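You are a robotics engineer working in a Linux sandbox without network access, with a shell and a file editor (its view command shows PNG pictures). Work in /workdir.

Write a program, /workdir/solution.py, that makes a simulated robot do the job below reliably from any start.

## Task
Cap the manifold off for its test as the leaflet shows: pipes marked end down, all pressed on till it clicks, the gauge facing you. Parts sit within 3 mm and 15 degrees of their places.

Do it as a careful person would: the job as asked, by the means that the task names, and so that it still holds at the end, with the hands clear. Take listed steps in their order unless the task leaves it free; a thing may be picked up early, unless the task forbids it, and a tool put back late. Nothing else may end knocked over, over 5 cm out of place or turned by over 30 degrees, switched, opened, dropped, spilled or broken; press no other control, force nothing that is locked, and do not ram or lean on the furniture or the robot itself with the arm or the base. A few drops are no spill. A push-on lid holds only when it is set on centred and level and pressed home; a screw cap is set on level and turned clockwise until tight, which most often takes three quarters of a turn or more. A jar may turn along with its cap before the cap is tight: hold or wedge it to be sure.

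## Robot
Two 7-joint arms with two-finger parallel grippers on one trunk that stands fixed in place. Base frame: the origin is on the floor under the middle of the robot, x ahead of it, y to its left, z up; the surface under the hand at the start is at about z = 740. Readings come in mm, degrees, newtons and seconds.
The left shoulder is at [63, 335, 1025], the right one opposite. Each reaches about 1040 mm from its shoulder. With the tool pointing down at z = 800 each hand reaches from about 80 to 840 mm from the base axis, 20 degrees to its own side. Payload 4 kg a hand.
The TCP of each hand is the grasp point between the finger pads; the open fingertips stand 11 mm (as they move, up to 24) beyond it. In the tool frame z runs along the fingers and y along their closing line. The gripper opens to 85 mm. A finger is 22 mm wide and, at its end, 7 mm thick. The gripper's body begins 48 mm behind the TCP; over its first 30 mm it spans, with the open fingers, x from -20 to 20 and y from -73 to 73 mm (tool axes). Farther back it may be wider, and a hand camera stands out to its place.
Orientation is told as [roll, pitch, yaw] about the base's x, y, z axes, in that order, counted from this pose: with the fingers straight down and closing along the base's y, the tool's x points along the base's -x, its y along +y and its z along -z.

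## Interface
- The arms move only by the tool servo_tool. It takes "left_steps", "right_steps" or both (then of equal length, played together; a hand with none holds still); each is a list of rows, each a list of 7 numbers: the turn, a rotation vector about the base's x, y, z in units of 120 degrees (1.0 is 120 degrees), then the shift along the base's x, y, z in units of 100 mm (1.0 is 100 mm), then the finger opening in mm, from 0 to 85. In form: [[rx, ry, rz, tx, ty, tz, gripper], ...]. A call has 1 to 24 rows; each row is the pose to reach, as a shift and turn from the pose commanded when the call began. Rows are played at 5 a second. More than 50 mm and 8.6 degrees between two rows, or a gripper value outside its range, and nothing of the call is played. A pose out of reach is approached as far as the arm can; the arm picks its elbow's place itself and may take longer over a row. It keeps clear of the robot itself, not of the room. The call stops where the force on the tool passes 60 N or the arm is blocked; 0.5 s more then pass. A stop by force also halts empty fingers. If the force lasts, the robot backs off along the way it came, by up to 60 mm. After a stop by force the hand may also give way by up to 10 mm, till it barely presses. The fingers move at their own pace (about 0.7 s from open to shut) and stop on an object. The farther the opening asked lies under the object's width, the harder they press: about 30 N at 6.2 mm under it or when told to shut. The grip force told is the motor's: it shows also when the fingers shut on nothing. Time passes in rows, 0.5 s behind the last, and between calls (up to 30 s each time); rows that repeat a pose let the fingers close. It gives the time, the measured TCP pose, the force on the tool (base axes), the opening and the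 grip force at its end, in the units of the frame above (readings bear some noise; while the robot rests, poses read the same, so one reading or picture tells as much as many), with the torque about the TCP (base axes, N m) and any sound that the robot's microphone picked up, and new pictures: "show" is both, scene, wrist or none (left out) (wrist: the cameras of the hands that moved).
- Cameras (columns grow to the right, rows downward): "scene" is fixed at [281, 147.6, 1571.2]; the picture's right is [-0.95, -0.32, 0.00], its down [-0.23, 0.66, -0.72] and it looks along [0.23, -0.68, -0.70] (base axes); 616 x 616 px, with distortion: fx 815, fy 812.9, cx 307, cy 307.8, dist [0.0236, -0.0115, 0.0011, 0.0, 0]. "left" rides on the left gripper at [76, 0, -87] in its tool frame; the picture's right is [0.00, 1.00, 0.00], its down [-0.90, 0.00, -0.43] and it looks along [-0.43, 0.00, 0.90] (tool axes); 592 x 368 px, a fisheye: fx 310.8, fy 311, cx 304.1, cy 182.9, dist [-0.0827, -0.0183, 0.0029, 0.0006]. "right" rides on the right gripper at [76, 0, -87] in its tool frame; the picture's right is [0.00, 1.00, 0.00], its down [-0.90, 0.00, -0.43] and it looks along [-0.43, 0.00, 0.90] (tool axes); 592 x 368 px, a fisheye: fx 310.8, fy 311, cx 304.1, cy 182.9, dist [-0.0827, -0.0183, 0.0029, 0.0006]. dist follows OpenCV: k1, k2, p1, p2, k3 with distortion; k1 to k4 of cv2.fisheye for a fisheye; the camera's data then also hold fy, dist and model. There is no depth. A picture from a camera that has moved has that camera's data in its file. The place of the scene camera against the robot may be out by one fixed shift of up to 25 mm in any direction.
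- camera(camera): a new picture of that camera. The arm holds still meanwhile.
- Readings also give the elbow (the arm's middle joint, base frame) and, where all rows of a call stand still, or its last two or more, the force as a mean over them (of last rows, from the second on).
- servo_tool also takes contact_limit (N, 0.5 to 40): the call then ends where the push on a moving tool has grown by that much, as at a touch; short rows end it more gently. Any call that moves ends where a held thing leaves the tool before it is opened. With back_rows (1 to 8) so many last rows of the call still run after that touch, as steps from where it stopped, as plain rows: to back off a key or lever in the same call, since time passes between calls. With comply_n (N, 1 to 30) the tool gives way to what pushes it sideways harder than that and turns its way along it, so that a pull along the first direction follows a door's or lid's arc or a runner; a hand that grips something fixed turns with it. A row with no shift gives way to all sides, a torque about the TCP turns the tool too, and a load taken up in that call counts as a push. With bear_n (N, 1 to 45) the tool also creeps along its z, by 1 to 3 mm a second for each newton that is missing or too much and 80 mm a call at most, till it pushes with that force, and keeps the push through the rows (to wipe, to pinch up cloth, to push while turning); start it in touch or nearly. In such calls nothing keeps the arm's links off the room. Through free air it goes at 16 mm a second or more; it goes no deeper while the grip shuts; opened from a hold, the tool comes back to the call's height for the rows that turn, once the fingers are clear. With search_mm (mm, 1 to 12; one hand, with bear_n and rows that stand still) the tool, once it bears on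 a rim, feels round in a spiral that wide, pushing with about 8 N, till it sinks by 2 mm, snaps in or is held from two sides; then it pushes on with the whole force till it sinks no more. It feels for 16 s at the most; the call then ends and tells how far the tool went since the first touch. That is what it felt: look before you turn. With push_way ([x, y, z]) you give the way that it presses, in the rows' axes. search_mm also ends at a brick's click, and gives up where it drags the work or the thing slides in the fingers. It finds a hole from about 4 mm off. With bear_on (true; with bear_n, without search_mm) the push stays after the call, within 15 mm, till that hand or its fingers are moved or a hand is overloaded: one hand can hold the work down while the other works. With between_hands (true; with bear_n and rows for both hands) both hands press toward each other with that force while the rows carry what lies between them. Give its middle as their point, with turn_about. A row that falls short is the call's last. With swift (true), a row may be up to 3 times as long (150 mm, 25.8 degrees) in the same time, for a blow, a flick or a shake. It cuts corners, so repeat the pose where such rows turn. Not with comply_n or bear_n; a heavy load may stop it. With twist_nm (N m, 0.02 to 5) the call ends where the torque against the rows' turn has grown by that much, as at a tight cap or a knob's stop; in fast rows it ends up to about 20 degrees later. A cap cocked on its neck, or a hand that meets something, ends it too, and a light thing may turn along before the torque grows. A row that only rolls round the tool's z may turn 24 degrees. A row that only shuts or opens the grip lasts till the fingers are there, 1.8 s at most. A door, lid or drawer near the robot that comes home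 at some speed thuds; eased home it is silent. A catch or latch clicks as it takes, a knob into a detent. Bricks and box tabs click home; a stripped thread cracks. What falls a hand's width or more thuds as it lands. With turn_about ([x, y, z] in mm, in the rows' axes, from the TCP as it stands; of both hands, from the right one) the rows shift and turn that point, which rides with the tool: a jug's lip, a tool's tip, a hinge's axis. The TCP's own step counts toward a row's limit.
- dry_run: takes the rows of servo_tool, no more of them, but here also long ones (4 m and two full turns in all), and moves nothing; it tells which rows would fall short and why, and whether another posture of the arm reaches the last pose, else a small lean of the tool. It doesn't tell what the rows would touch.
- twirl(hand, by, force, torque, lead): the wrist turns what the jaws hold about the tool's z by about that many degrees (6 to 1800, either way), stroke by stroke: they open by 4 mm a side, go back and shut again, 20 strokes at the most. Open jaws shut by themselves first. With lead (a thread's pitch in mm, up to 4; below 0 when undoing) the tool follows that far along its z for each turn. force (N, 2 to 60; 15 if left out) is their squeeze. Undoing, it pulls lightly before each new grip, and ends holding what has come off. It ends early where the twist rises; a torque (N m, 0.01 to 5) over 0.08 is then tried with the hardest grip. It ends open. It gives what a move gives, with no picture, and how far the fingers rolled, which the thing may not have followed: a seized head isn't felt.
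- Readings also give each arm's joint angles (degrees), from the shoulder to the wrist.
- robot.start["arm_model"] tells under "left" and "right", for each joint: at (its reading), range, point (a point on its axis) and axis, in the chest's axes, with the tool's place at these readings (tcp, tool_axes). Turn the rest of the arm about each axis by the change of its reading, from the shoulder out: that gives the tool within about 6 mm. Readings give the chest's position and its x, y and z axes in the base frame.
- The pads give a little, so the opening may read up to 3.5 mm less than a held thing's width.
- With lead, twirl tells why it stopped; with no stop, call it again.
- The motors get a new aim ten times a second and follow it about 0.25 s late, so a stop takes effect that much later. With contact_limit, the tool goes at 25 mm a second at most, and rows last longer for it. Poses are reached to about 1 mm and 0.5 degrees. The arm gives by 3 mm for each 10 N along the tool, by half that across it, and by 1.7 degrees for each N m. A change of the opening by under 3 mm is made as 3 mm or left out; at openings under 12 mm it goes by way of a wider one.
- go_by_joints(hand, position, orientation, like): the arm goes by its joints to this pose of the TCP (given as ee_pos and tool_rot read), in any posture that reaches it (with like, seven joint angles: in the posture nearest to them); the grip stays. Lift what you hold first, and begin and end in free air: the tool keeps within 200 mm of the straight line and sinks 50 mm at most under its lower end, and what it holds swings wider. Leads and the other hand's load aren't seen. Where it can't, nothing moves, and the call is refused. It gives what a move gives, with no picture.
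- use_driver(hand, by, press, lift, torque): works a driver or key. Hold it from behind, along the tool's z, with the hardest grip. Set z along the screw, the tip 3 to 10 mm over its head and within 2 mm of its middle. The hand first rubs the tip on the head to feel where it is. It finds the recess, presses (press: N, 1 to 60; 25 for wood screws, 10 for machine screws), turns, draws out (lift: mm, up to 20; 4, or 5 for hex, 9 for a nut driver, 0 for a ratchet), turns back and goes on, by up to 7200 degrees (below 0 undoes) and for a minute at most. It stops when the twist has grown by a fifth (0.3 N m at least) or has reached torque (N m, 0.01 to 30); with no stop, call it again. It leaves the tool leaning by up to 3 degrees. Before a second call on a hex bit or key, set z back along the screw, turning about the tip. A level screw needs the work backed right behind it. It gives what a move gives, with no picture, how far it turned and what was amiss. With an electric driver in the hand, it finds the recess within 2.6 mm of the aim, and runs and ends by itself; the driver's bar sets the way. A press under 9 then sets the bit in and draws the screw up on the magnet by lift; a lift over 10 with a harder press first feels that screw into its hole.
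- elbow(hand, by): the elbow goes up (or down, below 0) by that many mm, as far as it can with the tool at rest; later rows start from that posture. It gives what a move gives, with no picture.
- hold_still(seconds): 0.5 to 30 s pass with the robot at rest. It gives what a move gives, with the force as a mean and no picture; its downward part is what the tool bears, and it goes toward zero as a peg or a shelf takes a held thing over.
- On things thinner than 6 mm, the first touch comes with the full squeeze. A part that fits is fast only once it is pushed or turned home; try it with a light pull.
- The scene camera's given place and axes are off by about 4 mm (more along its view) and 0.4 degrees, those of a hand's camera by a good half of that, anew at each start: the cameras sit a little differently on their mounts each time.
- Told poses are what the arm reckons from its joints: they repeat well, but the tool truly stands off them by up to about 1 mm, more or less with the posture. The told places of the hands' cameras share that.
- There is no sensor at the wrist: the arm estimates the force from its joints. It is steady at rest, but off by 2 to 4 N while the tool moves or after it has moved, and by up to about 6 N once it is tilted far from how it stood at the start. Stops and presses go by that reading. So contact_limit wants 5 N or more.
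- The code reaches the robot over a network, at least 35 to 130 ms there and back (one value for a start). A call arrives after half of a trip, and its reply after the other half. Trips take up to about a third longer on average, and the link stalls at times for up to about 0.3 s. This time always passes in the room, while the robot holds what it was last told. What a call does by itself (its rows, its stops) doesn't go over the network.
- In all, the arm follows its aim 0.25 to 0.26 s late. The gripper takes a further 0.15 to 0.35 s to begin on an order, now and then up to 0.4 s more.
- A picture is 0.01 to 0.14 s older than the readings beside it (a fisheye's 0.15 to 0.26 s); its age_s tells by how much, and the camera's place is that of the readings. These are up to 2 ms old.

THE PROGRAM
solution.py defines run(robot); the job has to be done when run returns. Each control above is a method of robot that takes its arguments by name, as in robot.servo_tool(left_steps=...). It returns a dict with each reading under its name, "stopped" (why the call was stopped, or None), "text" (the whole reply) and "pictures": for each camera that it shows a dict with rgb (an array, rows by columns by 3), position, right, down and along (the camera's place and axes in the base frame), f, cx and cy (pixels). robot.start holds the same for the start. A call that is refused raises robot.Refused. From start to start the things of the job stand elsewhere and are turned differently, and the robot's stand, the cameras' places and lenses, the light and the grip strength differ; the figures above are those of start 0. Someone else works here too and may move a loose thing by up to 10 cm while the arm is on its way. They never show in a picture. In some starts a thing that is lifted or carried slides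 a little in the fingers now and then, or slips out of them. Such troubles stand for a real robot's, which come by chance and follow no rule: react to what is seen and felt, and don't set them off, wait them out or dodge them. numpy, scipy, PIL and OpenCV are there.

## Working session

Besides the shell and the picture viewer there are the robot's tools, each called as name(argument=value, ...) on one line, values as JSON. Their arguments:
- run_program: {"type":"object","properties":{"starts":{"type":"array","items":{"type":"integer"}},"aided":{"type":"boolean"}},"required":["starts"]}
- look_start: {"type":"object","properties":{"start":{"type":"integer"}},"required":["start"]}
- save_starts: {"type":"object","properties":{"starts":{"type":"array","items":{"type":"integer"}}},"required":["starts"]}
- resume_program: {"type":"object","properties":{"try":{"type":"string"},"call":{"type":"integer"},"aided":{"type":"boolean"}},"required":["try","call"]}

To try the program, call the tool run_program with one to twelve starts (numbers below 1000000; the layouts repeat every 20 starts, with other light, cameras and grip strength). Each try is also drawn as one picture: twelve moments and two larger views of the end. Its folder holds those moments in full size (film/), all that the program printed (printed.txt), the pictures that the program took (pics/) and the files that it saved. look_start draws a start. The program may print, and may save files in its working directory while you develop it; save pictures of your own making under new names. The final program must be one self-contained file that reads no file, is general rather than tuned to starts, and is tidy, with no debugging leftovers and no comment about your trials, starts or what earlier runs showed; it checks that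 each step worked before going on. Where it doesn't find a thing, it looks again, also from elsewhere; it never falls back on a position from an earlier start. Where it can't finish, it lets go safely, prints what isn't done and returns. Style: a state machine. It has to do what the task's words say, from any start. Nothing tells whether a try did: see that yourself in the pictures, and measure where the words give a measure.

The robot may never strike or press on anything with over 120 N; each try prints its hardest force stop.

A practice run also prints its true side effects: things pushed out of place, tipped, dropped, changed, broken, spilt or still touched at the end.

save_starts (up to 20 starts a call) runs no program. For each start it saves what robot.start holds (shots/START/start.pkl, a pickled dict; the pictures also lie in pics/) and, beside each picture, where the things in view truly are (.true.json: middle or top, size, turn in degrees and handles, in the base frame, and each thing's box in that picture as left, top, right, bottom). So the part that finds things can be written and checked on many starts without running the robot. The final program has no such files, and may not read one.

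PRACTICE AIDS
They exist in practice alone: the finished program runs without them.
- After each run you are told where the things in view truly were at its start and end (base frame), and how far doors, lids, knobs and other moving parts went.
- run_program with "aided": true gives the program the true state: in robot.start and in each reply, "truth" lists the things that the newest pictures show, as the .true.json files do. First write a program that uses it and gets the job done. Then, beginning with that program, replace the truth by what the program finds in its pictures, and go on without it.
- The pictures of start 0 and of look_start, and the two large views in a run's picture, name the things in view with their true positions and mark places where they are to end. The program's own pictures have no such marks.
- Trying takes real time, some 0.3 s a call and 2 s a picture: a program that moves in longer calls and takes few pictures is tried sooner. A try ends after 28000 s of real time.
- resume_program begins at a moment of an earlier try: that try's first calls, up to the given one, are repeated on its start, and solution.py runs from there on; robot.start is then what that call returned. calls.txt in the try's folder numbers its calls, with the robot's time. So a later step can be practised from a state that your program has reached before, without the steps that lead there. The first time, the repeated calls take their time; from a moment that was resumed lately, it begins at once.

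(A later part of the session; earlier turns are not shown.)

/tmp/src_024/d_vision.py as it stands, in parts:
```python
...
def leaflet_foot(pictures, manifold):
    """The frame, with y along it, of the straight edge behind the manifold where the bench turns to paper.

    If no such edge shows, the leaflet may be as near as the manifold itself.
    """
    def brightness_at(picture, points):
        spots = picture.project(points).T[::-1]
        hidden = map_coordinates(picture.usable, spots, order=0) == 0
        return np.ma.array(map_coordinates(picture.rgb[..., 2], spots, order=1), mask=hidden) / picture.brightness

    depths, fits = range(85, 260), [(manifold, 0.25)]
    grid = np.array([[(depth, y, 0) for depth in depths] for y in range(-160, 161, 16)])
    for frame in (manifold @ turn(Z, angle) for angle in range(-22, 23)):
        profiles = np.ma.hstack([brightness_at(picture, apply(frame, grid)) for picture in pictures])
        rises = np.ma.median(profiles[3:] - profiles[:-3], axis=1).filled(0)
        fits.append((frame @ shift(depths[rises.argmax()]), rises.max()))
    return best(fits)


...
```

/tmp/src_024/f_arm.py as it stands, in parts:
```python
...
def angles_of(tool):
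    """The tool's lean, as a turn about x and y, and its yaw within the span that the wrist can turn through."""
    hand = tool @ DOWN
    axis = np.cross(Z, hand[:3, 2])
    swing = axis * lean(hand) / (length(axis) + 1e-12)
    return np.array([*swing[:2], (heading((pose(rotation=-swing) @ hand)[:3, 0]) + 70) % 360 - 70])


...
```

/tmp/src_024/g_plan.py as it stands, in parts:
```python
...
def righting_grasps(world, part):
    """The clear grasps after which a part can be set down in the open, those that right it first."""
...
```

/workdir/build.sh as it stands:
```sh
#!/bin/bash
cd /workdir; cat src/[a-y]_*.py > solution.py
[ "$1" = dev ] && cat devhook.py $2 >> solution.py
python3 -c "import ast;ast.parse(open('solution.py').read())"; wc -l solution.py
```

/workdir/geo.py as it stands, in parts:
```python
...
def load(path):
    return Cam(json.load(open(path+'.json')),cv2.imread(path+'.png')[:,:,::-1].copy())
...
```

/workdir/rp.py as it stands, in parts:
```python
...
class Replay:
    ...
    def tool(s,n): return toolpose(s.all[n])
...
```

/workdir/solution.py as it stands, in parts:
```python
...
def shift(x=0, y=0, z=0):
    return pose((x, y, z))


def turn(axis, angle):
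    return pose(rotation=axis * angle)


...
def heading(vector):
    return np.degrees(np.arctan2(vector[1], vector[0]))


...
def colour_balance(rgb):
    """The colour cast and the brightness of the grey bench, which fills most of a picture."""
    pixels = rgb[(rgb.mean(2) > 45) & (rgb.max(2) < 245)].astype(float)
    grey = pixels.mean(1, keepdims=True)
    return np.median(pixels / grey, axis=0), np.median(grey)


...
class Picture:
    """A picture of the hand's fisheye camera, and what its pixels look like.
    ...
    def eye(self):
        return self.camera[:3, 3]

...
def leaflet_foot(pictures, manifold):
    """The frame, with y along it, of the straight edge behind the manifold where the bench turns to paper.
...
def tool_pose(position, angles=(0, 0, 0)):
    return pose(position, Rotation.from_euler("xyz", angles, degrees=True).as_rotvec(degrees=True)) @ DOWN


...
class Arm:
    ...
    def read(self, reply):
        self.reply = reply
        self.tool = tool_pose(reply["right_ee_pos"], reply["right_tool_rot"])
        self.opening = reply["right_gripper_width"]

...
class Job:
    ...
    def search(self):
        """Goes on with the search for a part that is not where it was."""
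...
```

View /workdir/v/a2.png

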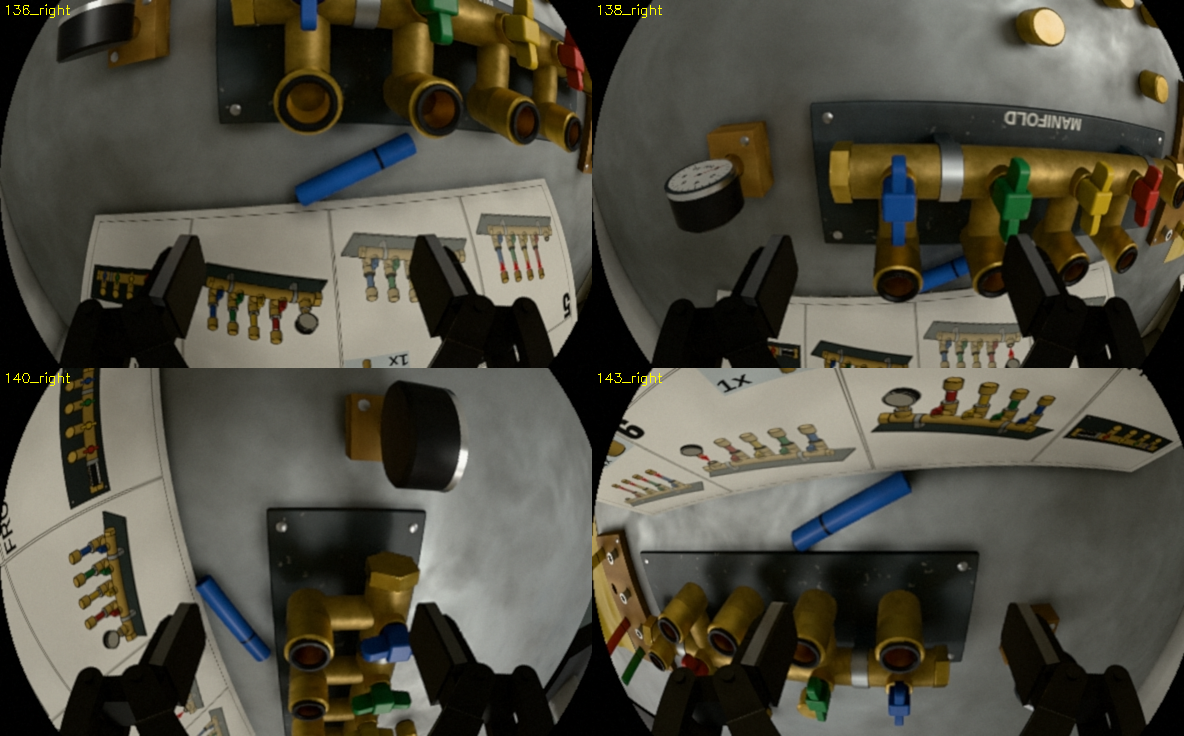

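```bash
cd /workdir && cat > t17.py <<'E'
import sys,pickle,numpy as np,re
import solution as S
from solution import *
for run_ in sys.argv[1:]:
    R=pickle.load(open(f'runs/{run_}/replies.pkl','rb'))
    m=re.search(r'manifold \[(.*?)\] (\S+) mount',open(f'runs/{run_}/log.txt').read())
    M=shift(*map(float,m[1].split(',')))@turn(Z,float(m[2]))
    bal=colour_balance(R[0]['pictures']['right']['rgb'])
    pics=[Picture(r['pictures']['right'],tool_pose(r['right_ee_pos'],r['right_tool_rot']),r['right_gripper_width'],bal,np.eye(4)) for r in R[1:40] if isinstance(r,dict) and r.get('pictures')][:8]
    keep=S.best; got=[]
    S.best=lambda fits:(got.extend(fits),keep(fits))[1]
    f=leaflet_foot(pics,M); S.best=keep
    b,sc=max(got[1:],key=lambda e:e[1])
    print(run_,len(pics),f[:3,3].round(),round(heading(f[:3,0])),'| best',b[:3,3].round(),round(heading(b[:3,0])),round(sc,2))
E
ls runs | grep -E "^02[24]_" | xargs -P 6 -n 3 python3 t17.py | sort
```

```text
022_start48 8 [ 715. -562.  740.] -8 | best [ 715. -562.  740.] -8 0.43
022_start49 8 [ 703. -558.  740.] -7 | best [ 703. -558.  740.] -7 0.55
022_start50 8 [ 707. -533.  740.] 5 | best [ 707. -533.  740.] 5 0.55
022_start51 8 [ 745. -578.  740.] -12 | best [ 745. -578.  740.] -12 0.59
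022_start52 8 [ 756. -525.  741.] 6 | best [ 756. -525.  741.] 6 0.5
022_start53 8 [ 708. -573.  740.] -13 | best [ 708. -573.  740.] -13 0.42
022_start54 8 [ 707. -563.  740.] -8 | best [ 707. -563.  740.] -8 0.61
022_start55 8 [ 718. -542.  741.] 1 | best [ 718. -542.  741.] 1 0.43
022_start56 8 [ 740. -521.  740.] 8 | best [ 740. -521.  740.] 8 0.42
022_start57 8 [ 729. -533.  740.] 4 | best [ 729. -533.  740.] 4 0.35
022_start58 8 [ 711. -558.  741.] -6 | best [ 711. -558.  741.] -6 0.41
022_start59 8 [ 719. -569.  740.] -11 | best [ 719. -569.  740.] -11 0.49
024_start143 8 [ 750. -579.  740.] -12 | best [ 750. -579.  740.] -12 0.49
024_start147 8 [ 742. -580.  740.] -13 | best [ 742. -580.  740.] -13 0.43
024_start150 8 [ 583. -544.  740.] 0 | best [ 710. -533.  740.] 5 0.22
024_start154 8 [ 708. -561.  740.] -8 | best [ 708. -561.  740.] -8 0.47
024_start158 8 [ 713. -557.  740.] -6 | best [ 713. -557.  740.] -6 0.48
```

```bash
cd /workdir && sed -i 's/\[(manifold, 0.25)\]/[(manifold, 0.15)]/' src/d_vision.py && ./build.sh && sed -i 's/^    if out\[0\]\[0\]>-4.*$/    pass/' t16.py && cat >> t16.py <<'E'
g=next(righting_grasps(w,part),None); print('grasp',g and (g.tool[:3,3].round(),angles_of(g.tool).round(),g.opening))
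E
python3 t16.py 024_start150 140;  python3 t16.py 024_start150 275; python3 t16.py 024_start158 230
```

```text
1665 solution.py
[109, 117, 126, 134, 154, 162, 184, 205, 245, 253, 262, 271, 292, 311, 348, 359, 379, 403, 447, 458]
blue pipe [ 690. -620.  748.] [ 0.47 -0.88  0.  ] leaflet [ 710. -533.  740.] 5
clear 5.769637890337241 ground 0.0
(array([ 675., -564.,  772.]), array([ 703., -669.,  748.]))
grasp (array([ 691., -622.,  771.]), array([-13.,  -7., 118.]), 21)
[109, 117, 126, 134, 154, 162, 184, 205, 245, 253, 262, 271, 292, 311, 348, 359, 379, 403, 447, 458]
yellow pipe [ 690. -549.  748.] [ 0.33 -0.95  0.  ] leaflet [ 710. -533.  740.] 5
clear 10.0 ground 0.0
(array([ 675., -493.,  772.]), array([ 698., -578.,  748.]))
grasp None
[50, 120, 141, 162, 202, 210, 219, 240, 251, 272, 307, 315, 352, 363, 371, 388, 404, 412]
green pipe [ 616. -565.  779.] [-0.75  0.18  0.64] leaflet [ 713. -557.  740.] -6
clear -0.4090120214933677 ground 0.0
None
grasp None
```

```bash
cd /workdir && cat src/a_geometry.py src/b_solids.py src/c_models.py
```

```text
"""Caps a manifold off for its pressure test, as its leaflet shows.

The right hand fits the valve handles, pipes, liners, stop ends and the gauge, in that order.
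Everything is found with the hand's camera, by laying simple solid models over its pictures.
The job is a state machine (class Job). Units are mm, degrees and newtons; poses are 4 x 4.
"""
import re
from dataclasses import dataclass
from functools import cached_property, lru_cache
from itertools import count, islice, product

import cv2
import numpy as np
from scipy.ndimage import map_coordinates
from scipy.optimize import least_squares
from scipy.spatial.transform import Rotation

# ---------------------------------------------------------------------------------- poses

X, Y, Z = np.eye(3)


def pose(position=(0, 0, 0), rotation=(0, 0, 0)):
    """The pose with this position and rotation vector."""
    result = np.eye(4)
    result[:3, :3] = cv2.Rodrigues(np.radians(np.asarray(rotation, float)))[0]
    result[:3, 3] = position
    return result


def shift(x=0, y=0, z=0):
    return pose((x, y, z))


def turn(axis, angle):
    return pose(rotation=axis * angle)


def placed(frame, position):
    """The same orientation at another position."""
    result = frame.copy()
    result[:3, 3] = position
    return result


def apply(frame, points):
    return np.asarray(points, float) @ frame[:3, :3].T + frame[:3, 3]


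def inverse(frame):
    return np.linalg.inv(frame)


def turn_between(start, end):
    """The rotation vector, in base axes, that leads from one orientation to another."""
    return Rotation.from_matrix(end[:3, :3] @ start[:3, :3].T).as_rotvec(degrees=True)


def is_near(one, other, distance, angle):
    return length((one - other)[:3, 3]) < distance and length(turn_between(one, other)) < angle


def apart(one, other):
    """The level distance between two poses."""
    return length((one - other)[:2, 3])


def heading(vector):
    return np.degrees(np.arctan2(vector[1], vector[0]))


def lean(frame):
    """The angle between a frame's z axis and straight up."""
    return np.degrees(np.arccos(np.clip(frame[2, 2], -1, 1)))


def length(vector):
    return float(np.linalg.norm(vector))


def ranked(fits):
    """Pairs of a candidate and its score, the best first."""
    return sorted(fits, key=lambda fit: -fit[1])


def best(fits):
    return ranked(fits)[0][0]


def ramp(value, low, high):
    return np.clip((value - low) / (high - low), 0, 1)


# --------------------------------------------------------------------------------- shapes

class Solid:
    """A box, or a cylinder about one of its axes, that shows one look in a picture.

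    A flat solid is one that things stand on or in, and that hides nothing.
    A shaded one shows its look only while its part lies on its side.
    """

    def __init__(self, look, centre, size, axis=None, flat=False, shaded=False):
        self.look, self.axis, self.flat, self.shaded = look, axis, flat, shaded
        self.centre, self.half = np.array(centre, float), np.array(size, float) / 2
        if axis is None:
            unit = np.array([(x, y, z) for x in (-1, 0, 1) for y in (-1, 0, 1) for z in (-1, 1)])
        else:
            angles = np.linspace(0, 2 * np.pi, 20, endpoint=False)
            unit = np.array([(end, np.cos(a), np.sin(a)) for end in (-1, 1) for a in angles])
            unit = np.roll(unit, axis, axis=1)
        self.corners = self.centre + unit * self.half

    def distance(self, points):
        """The signed distance of each point from the surface."""
        offset = np.abs(points - self.centre)
        if self.axis is None:
            outside = offset - self.half
        else:
            axis, one, other = np.roll([0, 1, 2], -self.axis)
            radial = np.hypot(offset[:, one], offset[:, other]) - self.half[one]
            outside = np.column_stack([offset[:, axis] - self.half[axis], radial])
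        return np.linalg.norm(np.maximum(outside, 0), axis=1) + np.minimum(outside.max(1), 0)


def rod(look, diameter, start, end, axis=2, at=(0, 0, 0)):
    """A cylinder that runs from start to end along an axis, through the point at."""
    centre, size = list(at), [diameter] * 3
    centre[axis], size[axis] = (start + end) / 2, abs(end - start)
    return Solid(look, centre, size, axis)


def socket(at=(0, 0, 0)):
    """The mouth of a push-fit socket; at is the middle of its top."""
    top = at[2]
    return [rod("brass", 26, top - 14, top - 2, at=at), rod("collar", 22, top - 2, top, at=at),
            rod("brass", 15.4, top - 0.9, top - 0.9, at=at)]


OUTLET_COLOURS = ("red", "yellow", "green", "blue")  # from the gauge's port on, as in the leaflet
OUTLETS = [(50, y, 78.5) for y in (56, 1, -54, -109)]  # the manifold's frame lies on the bench,
SPINDLES = [(0, y, 71) for _, y, _ in OUTLETS]         # under its bar, with y along it
PORT = (0, 112, 77.5)
MOUTHS = np.array(OUTLETS + [PORT], float)
DIAL = (0, 0, 17)  # in the gauge's frame


def manifold_solids():
    bar = (0, 0, 42)
    joints = (-128, -82, -27, 28, 84, 128)
    solids = [rod("brass", 30, start, end, axis=1, at=bar) for start, end in zip(joints, joints[1:])]
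    solids += [Solid("plate", (20.5, -2.5, 3), (110, 319, 6), flat=True),
               Solid("steel", (-25, -6, 3), (10, 66, 6), flat=True),  # the lettering
               rod("brass", 26, 42, 64, at=PORT), *socket(PORT)]
    for end in (-1, 1):
        solids += [rod("brass", 37, 128 * end, 143 * end, axis=1, at=bar),
                   Solid("steel", (0, 83 * end, 20), (26, 12, 32)),
                   rod("steel", 35, 76 * end, 90 * end, axis=1, at=bar)]
    for outlet, spindle in zip(OUTLETS, SPINDLES):
        solids += [*socket(outlet), rod("brass", 26, 30, 64.5, at=outlet),
                   rod("brass", 20, 12, 38, axis=0, at=(0, outlet[1], 42)),
                   rod("brass", 20, 55, 61, at=spindle), rod("brass", 9, 61, 71, at=spindle)]
    return solids


def solids_of(kind, colour):
    """A thing's shape. A part's frame lies in its middle, with z up when it stands upright."""
    if kind == "handle":
        return [Solid(colour, (0, 0, -0.25), (13.6, 13.6, 19.5)), Solid(colour, (0, 0, 3), (41, 6.2, 12))]
    if kind == "pipe":
        return [rod(colour, 15, -42.5, 42.5)]
    if kind == "liner":
        return [rod("white", 15, 10, 11.5), Solid("white", (0, 0, -0.75), (11, 11, 21.5), axis=2, shaded=True),
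                rod("white", 11, -11.4, -11.4), rod("hole", 7, 11.5, 11.5), rod("hole", 7, -11.5, -11.5)]
    if kind == "stop end":
        return [rod("brass", 26, -12, 12.5), rod("brass", 22, 12.5, 14.5),
                rod("black", 22, -14.5, -12), rod(None, 15, -14.5, -14.5)]
    if kind == "gauge":  # it faces along -x
        return [rod("black", 49, -7, 12, axis=0, at=DIAL), rod(None, 50, -12, -7, axis=0, at=DIAL),
                rod("light", 43, -12, -12, axis=0, at=DIAL), rod("brass", 15, -42, -8)]
    if kind == "manifold":
        return manifold_solids()
    if kind == "socket":
        return socket()
    if kind == "rack":
        return [Solid("wood", (0, 0, 7), (200, 88, 14), flat=True)]
    if kind == "block":
        return [Solid("wood", (0, 0, 10), (40, 40, 20), flat=True)]
    raise ValueError(kind)


def rests_of(kind):
    """The ways a thing can lie still, upright first, each at all the headings that differ."""
    def headings(tilt, span, step):
        return [turn(Z, angle) @ tilt for angle in np.arange(-span / 2, span / 2, step)]

    upright, inverted, lying = np.eye(4), turn(X, 180), turn(X, 90)
    if kind == "handle":
        return [headings(upright, 180, 15), headings(inverted, 180, 15), headings(lying, 360, 15)]
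    if kind == "pipe":
        return [[upright], headings(lying, 180, 10)]
    if kind in ("liner", "stop end"):
        tilt = 85 if kind == "liner" else 90
        return [[upright], [inverted], headings(turn(X, tilt), 180, 15), headings(turn(X, -tilt), 180, 15)]
    if kind == "gauge":
        return [headings(tilt, 360, 15) for tilt in (upright, turn(Y, 90), turn(Y, -90), turn(X, 73), turn(X, -73))]
    return [headings(upright, 360 if kind == "manifold" else 180, 10)]


def attitudes_of(kind):
    """Orientations, about 30 degrees apart, among which is one near any that a part can have."""
    tilts = [turn(Z, way) @ turn(Y, tilt) for tilt in range(0, 91 if kind == "pipe" else 181, 30)
             for way in np.arange(0, 360, 30 / max(np.sin(np.radians(tilt)), 0.01))]
    spins = range(0, {"handle": 180, "gauge": 360}.get(kind, 1), 30)
    return [tilt @ turn(Z, spin) for tilt in tilts for spin in spins]


class Body:
    """A thing in the room: its shape, and its frame if it is known where it is."""

    def __init__(self, kind, colour=None, frame=None):
        self.kind, self.colour, self.frame = kind, colour, frame
        self.solids = solids_of(kind, colour)
        self.corners = np.vstack([solid.corners for solid in self.solids])
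        self.low, self.high = self.corners.min(0), self.corners.max(0)
        self.core = np.outer(np.linspace(-1, 1, 5), Z) * max(self.high[2] - 12, 0)  # points up its middle
        self.radius = np.linalg.norm(self.corners, axis=1).max()

    def __str__(self):
        return f"{self.colour} {self.kind}" if self.colour else self.kind

    @property
    def position(self):
        return self.frame[:3, 3]

    def bottom(self, frame):
        return apply(frame, self.corners)[:, 2].min()

    def top(self, frame):
        return apply(frame, self.corners)[:, 2].max()

    def distances(self, points, limit):
        """The distance of each point from this body, up to a limit."""
        local = apply(inverse(self.frame), points)
        near = ((local > self.low - limit) & (local < self.high + limit)).all(1)
        result = np.full(len(points), float(limit))
        if near.any():
            result[near] = np.min([solid.distance(local[near]) for solid in self.solids], axis=0).clip(max=limit)
        return result


def loft(*sections):
    """Points all over a shape given by its cross-sections (z, x from, x to, y from, y to)."""
    points = []
    for first, second in zip(sections, sections[1:]):
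        spacing = 4 if first[0] > -30 else 10
        for z, x0, x1, y0, y1 in np.linspace(first, second, 2 + int(abs(first[0] - second[0]) / spacing)):
            xs, ys = (np.linspace(a, b, 2 + int(abs(b - a) / spacing)) for a, b in ((x0, x1), (y0, y1)))
            points += [(x, y, z) for x in xs for y in (y0, y1)] + [(x, y, z) for x in (x0, x1) for y in ys]
    return np.array(points)


def fingertip(opening):
    """How far the fingertips stand beyond the tool's point."""
    return np.interp(opening, (0, 30, 50, 70, 85), (24, 23.5, 21, 16.5, 11))


@lru_cache(maxsize=None)
def finger_pieces(opening):
    """The fingers at this opening as convex clouds of points, in the tool's frame."""
    tip, inner = fingertip(opening), opening / 2
    pad = loft((tip, -11, 11, inner, inner + 7), (tip - 36, -11, 11, inner, inner + 9))
    link = loft((tip - 36, -14, 14, inner + 3, inner + 12), (tip - 51, -15, 15, inner + 3, inner + 31),
                (-70, -20, 20, 8, min(73, inner + 55)), (-90, -20, 20, 8, 66))
    return [piece * (1, side, 1) for piece in (pad, link) for side in (1, -1)]


PALM = loft((-48, -20, 20, -20, 20), (-78, -22, 22, -30, 30), (-84, -36, 36, -36, 36),
            (-150, -40, 40, -40, 40), (-300, -44, 44, -44, 44))
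ATTACHMENTS = np.vstack([loft((-72, 70, 85, -20, 20), (-90, 40, 102, -20, 20), (-118, 40, 95, -20, 20)),
                         loft((-125, 40, 90, -30, 30), (-190, 40, 90, -30, 30)),
                         loft((-74, -62, -36, -20, 20), (-128, -62, -36, -20, 20))])


@lru_cache(maxsize=None)
def tip_points(opening):
    tip, outer = fingertip(opening), opening / 2 + 7
    return np.array(list(product((-11, 0, 11), (-outer, outer), (tip, tip - 16))))


@lru_cache(maxsize=None)
def hand_points(opening):
    return np.vstack([*finger_pieces(opening), PALM, ATTACHMENTS])
```

```bash
cd /workdir && cat src/d_vision.py
```

```text
# --------------------------------------------------------------------------------- vision

# A colour's hue, the spread of that, and how much tint it needs where it is dark.
HUES = {"red": (3, 17, 0.35), "yellow": (52, 11, 0.5), "green": (130, 52, 0.15), "blue": (222, 38, 0.25),
        "brass": (42, 30, 0.7), "wood": (30, 10, 0.7)}
CONFUSED = {"brass": ("yellow", "wood"), "yellow": ("brass",), "wood": ("brass",), "black": ("plate",),
            "white": ("light", "steel")}
PLAIN = {"collar": "brass", "plate": "brass", "steel": "brass", "light": "black", "hole": "white"}  # only not that


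def alike(look, other):
    return look not in PLAIN and (look == other or other in CONFUSED.get(look, ()))


def colour_balance(rgb):
    """The colour cast and the brightness of the grey bench, which fills most of a picture."""
    pixels = rgb[(rgb.mean(2) > 45) & (rgb.max(2) < 245)].astype(float)
    grey = pixels.mean(1, keepdims=True)
    return np.median(pixels / grey, axis=0), np.median(grey)


def fill(canvas, spots, value=1):
    hull = cv2.convexHull((np.clip(spots, -8000, 8000) * 16).astype(np.int32))
    cv2.fillConvexPoly(canvas, hull, value, shift=4)


def grown(mask, by):
    return cv2.dilate(mask.astype(np.uint8), np.ones((2 * int(by) + 1,) * 2, np.uint8)) > 0


class Picture:
    """A picture of the hand's fisheye camera, and what its pixels look like.

    mount is the camera's true pose in the frame of its told pose.
    """

    def __init__(self, data, tool, opening, balance, mount):
        axes = Rotation.from_matrix(np.array([data["right"], data["down"], data["along"]]).T)
        self.told = pose(data["position"], axes.as_rotvec(degrees=True))
        self.camera = self.told @ mount
        self.focal = np.array([data["f"], data["fy"]])
        self.centre = np.array([data["cx"], data["cy"]])
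        self.distortion = np.array([*data["dist"][::-1], 1.0])
        cast, self.brightness = balance
        self.rgb = (data["rgb"] / cast).astype(np.float32)
        self.glare = data["rgb"][..., :2].min(2) > 240
        self.looks = {}
        rows, columns = np.indices(self.rgb.shape[:2])
        lens = np.hypot(columns - self.centre[0], rows - self.centre[1]) < 0.48 * self.rgb.shape[1]
        fingers = np.zeros(lens.shape, np.uint8)
        for piece in finger_pieces(round(opening)):
            fill(fingers, self.project(apply(tool, piece[piece[:, 2] > -72])))
        self.usable = (lens & ~grown(fingers, 6)).astype(np.float32)

    @property
    def eye(self):
        return self.camera[:3, 3]

    def project(self, points):
        local = apply(inverse(self.camera), points)
        radius = np.hypot(local[..., 0], local[..., 1]) + 1e-9
        angle = np.minimum(np.arctan2(radius, local[..., 2]), 1.4)
        bent = angle * np.polyval(self.distortion, angle ** 2)
        return local[..., :2] * (bent / radius)[..., None] * self.focal + self.centre

    def ray(self, pixel):
        offset = (np.asarray(pixel) - self.centre) / self.focal
        angle = bent = length(offset) + 1e-9
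        for _ in range(15):
            angle = bent / np.polyval(self.distortion, angle ** 2)
        return self.camera[:3, :3] @ [*(offset / bent * np.sin(angle)), np.cos(angle)]

    def point_at(self, ray, height):
        return self.eye + ray * (height - self.eye[2]) / min(ray[2], -1e-3)

    def shows(self, point):
        column, row = self.project(point).round().astype(int)
        return 0 <= row < self.usable.shape[0] and 0 <= column < self.usable.shape[1] and self.usable[row, column] > 0

    def overlooks(self, point):
        """Whether the point is in view, near and well below the camera."""
        towards = point - self.eye
        return self.shows(point) and -towards[2] > 0.65 * length(towards) and length(towards) < 420

    def look(self, name):
        """For each pixel, from 0 to 1, how well it agrees with this look."""
        if name not in self.looks:
            self.looks[name] = self.classify(name).astype(np.float32)
        return self.looks[name]

    def classify(self, name):
        high, low = self.rgb.max(2), self.rgb.min(2)
        if name in HUES:
            middle, spread, need = HUES[name]
            hue = cv2.cvtColor(self.rgb, cv2.COLOR_RGB2HSV)[..., 0]
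            tint = (high - low) / ((1 - need) * high + need * self.brightness)
            match = ramp(np.abs((hue - middle + 180) % 360 - 180), 1.3 * spread, 0.7 * spread) * ramp(tint, 0.08, 0.5)
            return np.maximum(match, 0.6 * self.glare) if name == "brass" else match
        if name == "black":
            return ramp(high / self.brightness, 0.55, 0.2)
        if name == "white":
            return self.bright_specks() * ramp(low / (high + 1), 0.55, 0.75)
        return 1 - self.look(PLAIN[name])

    @cached_property
    def greys(self):
        """The picture in grey, the same without bright things shorter than a liner, and its local peaks."""
        grey = np.clip(cv2.GaussianBlur(self.rgb.min(2), (0, 0), 0.7), 0, 255).astype(np.uint8)
        half = int(17 * self.focal[0] / (self.eye[2] - BENCH))
        around = np.zeros(grey.shape, np.float32)
        for angle in np.radians(np.arange(0, 180, 15)):
            end = np.round(half * np.array([np.cos(angle), np.sin(angle)])).astype(int)
            line = cv2.line(np.zeros((2 * half + 1,) * 2, np.uint8), (half - end).tolist(), (half + end).tolist(), 1)
            around = np.maximum(around, cv2.morphologyEx(grey, cv2.MORPH_OPEN, line))
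        return grey, around, cv2.dilate(grey, np.ones((half // 2 | 1,) * 2, np.uint8))

    def bright_specks(self):
        grey, around, peak = self.greys
        return ramp((grey - around) / np.maximum(np.maximum(peak, self.brightness) - around, 0.25 * around), 0.1, 0.7)

    def legible(self, look):
        """For each pixel, how well this look can be made out there. White can't be, on the bench's sheen."""
        return ramp(self.greys[1] / self.brightness, 1.45, 1.15) if look == "white" else np.ones_like(self.usable)

    def patches(self, body, others, height):
        """The patches that have the body's look and size and belong to no known thing, with a ray to each."""
        for look in sorted({solid.look for solid in body.solids if solid is body.solids[0] or solid.look in HUES}):
            known = np.zeros(self.usable.shape, np.uint8)
            for other in others:
                for solid in other.solids:
                    if alike(look, solid.look):
                        fill(known, self.project(apply(other.frame, solid.corners)))
            unexplained = (self.look(look) * self.usable > 0.62) & (self.legible(look) > 0.3) & ~grown(known, 3)
            number, labels, stats, middles = cv2.connectedComponentsWithStats(unexplained.astype(np.uint8))
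            for label in range(1, number):
                pixels, ray = stats[label, cv2.CC_STAT_AREA], self.ray(middles[label])
                area = pixels * (length(self.point_at(ray, height) - self.eye) / self.focal[0]) ** 2
                if pixels > 15 and ray[2] < -0.55 and 0.06 < area / body.radius ** 2 < 7:
                    yield labels == label, ray

    def evidence(self, body, others, height, points):
        """For each point, from 0 to 1, how much it is covered by such patches."""
        cover = np.any([0 * self.usable, *(patch for patch, _ in self.patches(body, others, height))], axis=0)
        cover = cv2.GaussianBlur(cover.astype(np.float32), (0, 0), 4)
        return map_coordinates(cover, self.project(points).T[::-1], order=0)


class Window:
    """The surroundings of a body in a picture, seen anew as by a pinhole camera aimed at it.

    Each pixel holds, for each look of the body, what is gained by covering it with that look.
    Pixels that other things hide count for nothing, and nothing is gained where the look is
    to be expected anyway. What lies below floor is hidden in a holder.
    """

    def __init__(self, picture, body, frame, others, pixel=0.3, margin=10, floor=-np.inf):
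        self.picture, self.body, self.pixel, self.floor = picture, body, pixel, floor
        corners = apply(frame, body.corners)
        ahead = corners.mean(0) - picture.eye
        self.range = length(ahead)
        across = np.cross(picture.camera[:3, 1], ahead)
        axes = np.column_stack([across, np.cross(ahead, across), ahead])
        self.axes = axes / np.linalg.norm(axes, axis=0)
        self.focal, self.origin = self.range / pixel, np.zeros(2)
        spots = self.project(corners)
        self.origin = spots.min(0) - margin / pixel
        self.size = tuple(np.minimum(np.ptp(spots, axis=0) + 2 * margin / pixel, 900).astype(int)[::-1])
        grid = np.indices(self.size)[::-1].transpose(1, 2, 0)
        self.source = picture.project(picture.eye + self.ray(grid)).astype(np.float32)
        self.looks = sorted({solid.look for solid in body.solids} - {None})
        self.main = self.looks.index(body.solids[0].look)
        hidden, *expected = self.masks(others, apply(frame, body.core))
        legible = float(self.sample(picture.legible(self.looks[self.main])).mean())
        self.visible = legible * self.sample(picture.usable) * ~hidden
        self.telling = [self.visible * ~mask for mask in expected]
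        self.matches = [self.sample(picture.look(look)) for look in self.looks]
        self.gains = [(2 * match - 2 if look in PLAIN else np.minimum(2 * match - 1, ~mask)) * self.visible
                      for look, match, mask in zip(self.looks, self.matches, expected)]

    def sample(self, image):
        return cv2.remap(image, self.source, None, cv2.INTER_LINEAR)

    def project(self, points):
        local = (points - self.picture.eye) @ self.axes
        return self.focal * local[..., :2] / np.maximum(local[..., 2:], 20) - self.origin

    def ray(self, spots):
        return np.append((spots + self.origin) / self.focal, np.ones_like(spots[..., :1]), -1) @ self.axes.T

    def masks(self, others, core):
        """Where other things stand before the body's core, and where they show each of its looks."""
        masks = np.zeros((1 + len(self.looks), *self.size), np.uint8)
        nearer = core + (self.picture.eye - core) / self.range
        for other in others:
            points = apply(inverse(other.frame), [*core, *nearer])
            for solid in other.solids:
                distances, stepped = solid.distance(points).reshape(2, -1)
                hides = not solid.flat and (stepped < np.maximum(distances, 0)).any()
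                spots = self.project(apply(other.frame, solid.corners))
                for mask, applies in zip(masks, [hides, *(alike(look, solid.look) for look in self.looks)]):
                    if applies:
                        fill(mask, spots)
        return [grown(mask, 2 / self.pixel) for mask in masks]

    def draw(self, frame):
        """The body at this pose: each pixel holds its look's number, counted from 1."""
        canvas = np.zeros(self.size, np.uint8)
        eye = (self.picture.eye - frame[:3, 3]) @ frame[:3, :3]
        for solid in sorted(self.body.solids, key=lambda solid: (not solid.flat, -length(solid.centre - eye))):
            corners = apply(frame, solid.corners)
            corners[:, 2] = np.maximum(corners[:, 2], self.floor)
            shows = solid.look and not (solid.shaded and abs(frame[2, 2]) > 0.8)
            fill(canvas, self.project(corners), self.looks.index(solid.look) + 1 if shows else 255)
        return canvas

    def score(self, frame):
        canvas = self.draw(frame)
        return sum(float(gain[canvas == number].sum()) for number, gain in enumerate(self.gains, 1))

    def border(self, canvas):
        return grown(canvas, 4 / self.pixel) & ~grown(canvas, 1.5 / self.pixel)

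    def chart(self, frame):
        """How well the body stands out when shifted across the window, and the spot that the chart starts at."""
        canvas = self.draw(frame)
        if not canvas.any():
            return np.zeros((1, 1), np.float32), self.project(frame[:3, 3])
        stencils = np.array([canvas == number + 1 for number in range(len(self.looks))], np.float32)
        border = self.border(canvas)
        stencils[self.main] -= 0.5 * border
        left, top, width, height = cv2.boundingRect((canvas + border).astype(np.uint8))
        scores = sum(cv2.matchTemplate(gain, stencil[top:top + height, left:left + width], cv2.TM_CCORR)
                     for gain, stencil in zip(self.gains, stencils))
        return scores - 0.5 * border.sum(), self.project(frame[:3, 3]) - (left, top)

    def slide(self, frame):
        """The pose at the same height and orientation that stands out best, and its score."""
        scores, start = self.chart(frame)
        _, score, _, peak = cv2.minMaxLoc(scores)
        return placed(frame, self.picture.point_at(self.ray(start + peak), frame[2, 3])), score

    def scores_at(self, frame, points):
        """How well the body, in this orientation, stands out at each of the points."""
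        scores, start = self.chart(frame)
        return map_coordinates(scores, (self.project(points) - start).T[::-1], order=1, cval=-1e6)

    def tally(self, frame):
        """For each look, the pixels drawn, telling, in view and matching; then the same round the body."""
        canvas = self.draw(frame)
        rows = []
        for number, (telling, match) in enumerate(zip(self.telling, self.matches), 1):
            region = canvas == number
            layers = (region, telling, self.visible, match * self.visible)
            rows.append([layer[region].sum() for layer in layers])
        border = self.border(canvas) * self.telling[self.main]
        return np.array(rows + [[border.sum()] * 3 + [(border * self.matches[self.main]).sum()]])


@dataclass
class Agreement:
    seen: float
    match: float
    spill: float

    @property
    def quality(self):
        return self.match - self.spill if self.seen > 0.5 else 0

    @property
    def is_credible(self):
        """Whether it will do for a part that may lie half hidden."""
        return self.seen > 0.25 and self.match > max(0.45, 0.3 + 3 * self.spill)


def agreement(windows, frame):
    """The shares of the body that can be made out and that match, and of its border that look like it."""
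    tally = sum((window.tally(frame) for window in windows), np.zeros((1, 4)))
    drawn, telling, visible, matched = tally[:-1].T
    large = visible > 0.1 * visible.sum()
    if not large.any():
        return Agreement(0, 0, 1)
    return Agreement(telling.sum() / drawn.sum(), (matched[large] / visible[large]).min(),
                     (tally[-1, 3] + 1) / (tally[-1, 2] + 1))


SHIFTS, TURNS = np.eye(6)[:3], 2 * np.eye(6)[3:]
ON_BENCH, ANY_WAY = [SHIFTS[0], SHIFTS[1], TURNS[2]], [*SHIFTS, *TURNS]


def refine(windows, frame, ways, step=2.0):
    """Moves a pose along the given ways (shift, turn) till the body covers its looks best."""
    ways = np.array(ways, float)

    def moved(amounts):
        change = amounts @ ways
        return placed(pose(rotation=change[3:]) @ frame, frame[:3, 3] + change[:3])

    def total(amounts):
        return sum(window.score(moved(amounts)) for window in windows)

    amounts = np.zeros(len(ways))
    highest = total(amounts)
    for _ in range(60):
        before = amounts
        for change in np.eye(len(ways)) * step:
            for trial in (amounts + change, amounts - change):
                score = total(trial)
                if score > highest:
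                    highest, amounts = score, trial
                    break
        if amounts is before:
            step /= 2
            if step < windows[0].pixel / 3:
                break
    return moved(amounts), highest


def marked_end(pictures, frame):
    """Which end of a pipe has the dark ring: 1 for its frame's top, -1 for its bottom, 0 if unclear."""
    def ring_depth(picture, height):
        angles = np.radians(heading(apply(inverse(frame), picture.eye)) + np.arange(-40, 41, 10))
        points = apply(frame, [[(7.5 * np.cos(a), 7.5 * np.sin(a), height + offset) for a in angles]
                               for offset in np.arange(-8, 8.1, 0.5)])
        if not (picture.shows(points[0, 4]) and picture.shows(points[-1, 4])):
            return 0
        spots = picture.project(points).astype(np.float32)
        profile = cv2.remap(picture.rgb.max(2), spots, None, cv2.INTER_LINEAR).mean(1)
        return 1 - profile[8:-8].min() / max(min(profile[:4].mean(), profile[-4:].mean()), 1)

    top, bottom = (max(ring_depth(picture, height) for picture in pictures) for height in (19, -19))
    return np.sign(top - bottom) if abs(top - bottom) > 0.12 else 0


def leaflet_foot(pictures, manifold):
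    """The frame, with y along it, of the straight edge behind the manifold where the bench turns to paper.

    If no such edge shows, the leaflet may be as near as the manifold itself.
    """
    def brightness_at(picture, points):
        spots = picture.project(points).T[::-1]
        hidden = map_coordinates(picture.usable, spots, order=0) == 0
        return np.ma.array(map_coordinates(picture.rgb[..., 2], spots, order=1), mask=hidden) / picture.brightness

    depths, fits = range(85, 260), [(manifold, 0.15)]
    grid = np.array([[(depth, y, 0) for depth in depths] for y in range(-160, 161, 16)])
    for frame in (manifold @ turn(Z, angle) for angle in range(-22, 23)):
        profiles = np.ma.hstack([brightness_at(picture, apply(frame, grid)) for picture in pictures])
        rises = np.ma.median(profiles[3:] - profiles[:-3], axis=1).filled(0)
        fits.append((frame @ shift(depths[rises.argmax()]), rises.max()))
    return best(fits)


def calibrate(pictures, manifold):
    """The camera's mount and the manifold's frame that best explain the sockets in the pictures."""
    mouth, sightings = Body("socket"), []
    for picture in pictures:
        for place in MOUTHS:
            frame = manifold @ shift(*place)
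            if picture.overlooks(frame[:3, 3]):
                frame, _ = Window(picture, mouth, frame, [], 0.5, 8).slide(frame)
                window = Window(picture, mouth, frame, [], 0.25, 4)
                frame, _ = refine([window], frame, SHIFTS[:2], step=1)
                found = agreement([window], frame)
                if found.seen > 0.95 and found.match > 0.5:
                    sightings.append((picture.told, place, apply(inverse(picture.camera), frame[:3, 3])))

    def unpack(values):
        return pose(values[:3], values[3:6]), manifold @ pose(values[6:9], Z * values[9])

    def misses(values):
        mount, frame = unpack(values)
        rows = []
        for told, place, seen in sightings:
            expected = apply(inverse(told @ mount) @ frame, place)
            rows.append(seen * length(expected) / length(seen) - expected)
        return np.array(rows)

    def weighed(values):
        return np.concatenate([misses(values).ravel() / 0.25, values[:3] / 2, values[3:6] / 0.25, values[8:9] / 0.15])

    if len(sightings) < 2 * len(pictures):
        return None
    values = least_squares(weighed, np.zeros(10), loss="soft_l1").x
    return unpack(values) if np.median(np.linalg.norm(misses(values), axis=1)) < 0.8 else None
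```

```bash
cd /workdir && ./build.sh && python3 lint.py && grep -c "plog\|_Spy\|truth" solution.py; cp solution.py /tmp/final_candidate_025.py; rm -rf /tmp/src_025; cp -r src /tmp/src_025; md5sum solution.py
```

```text
1665 solution.py
[]
0
93f4cc1bf2f658782922de4b26f4d01f  solution.py
```

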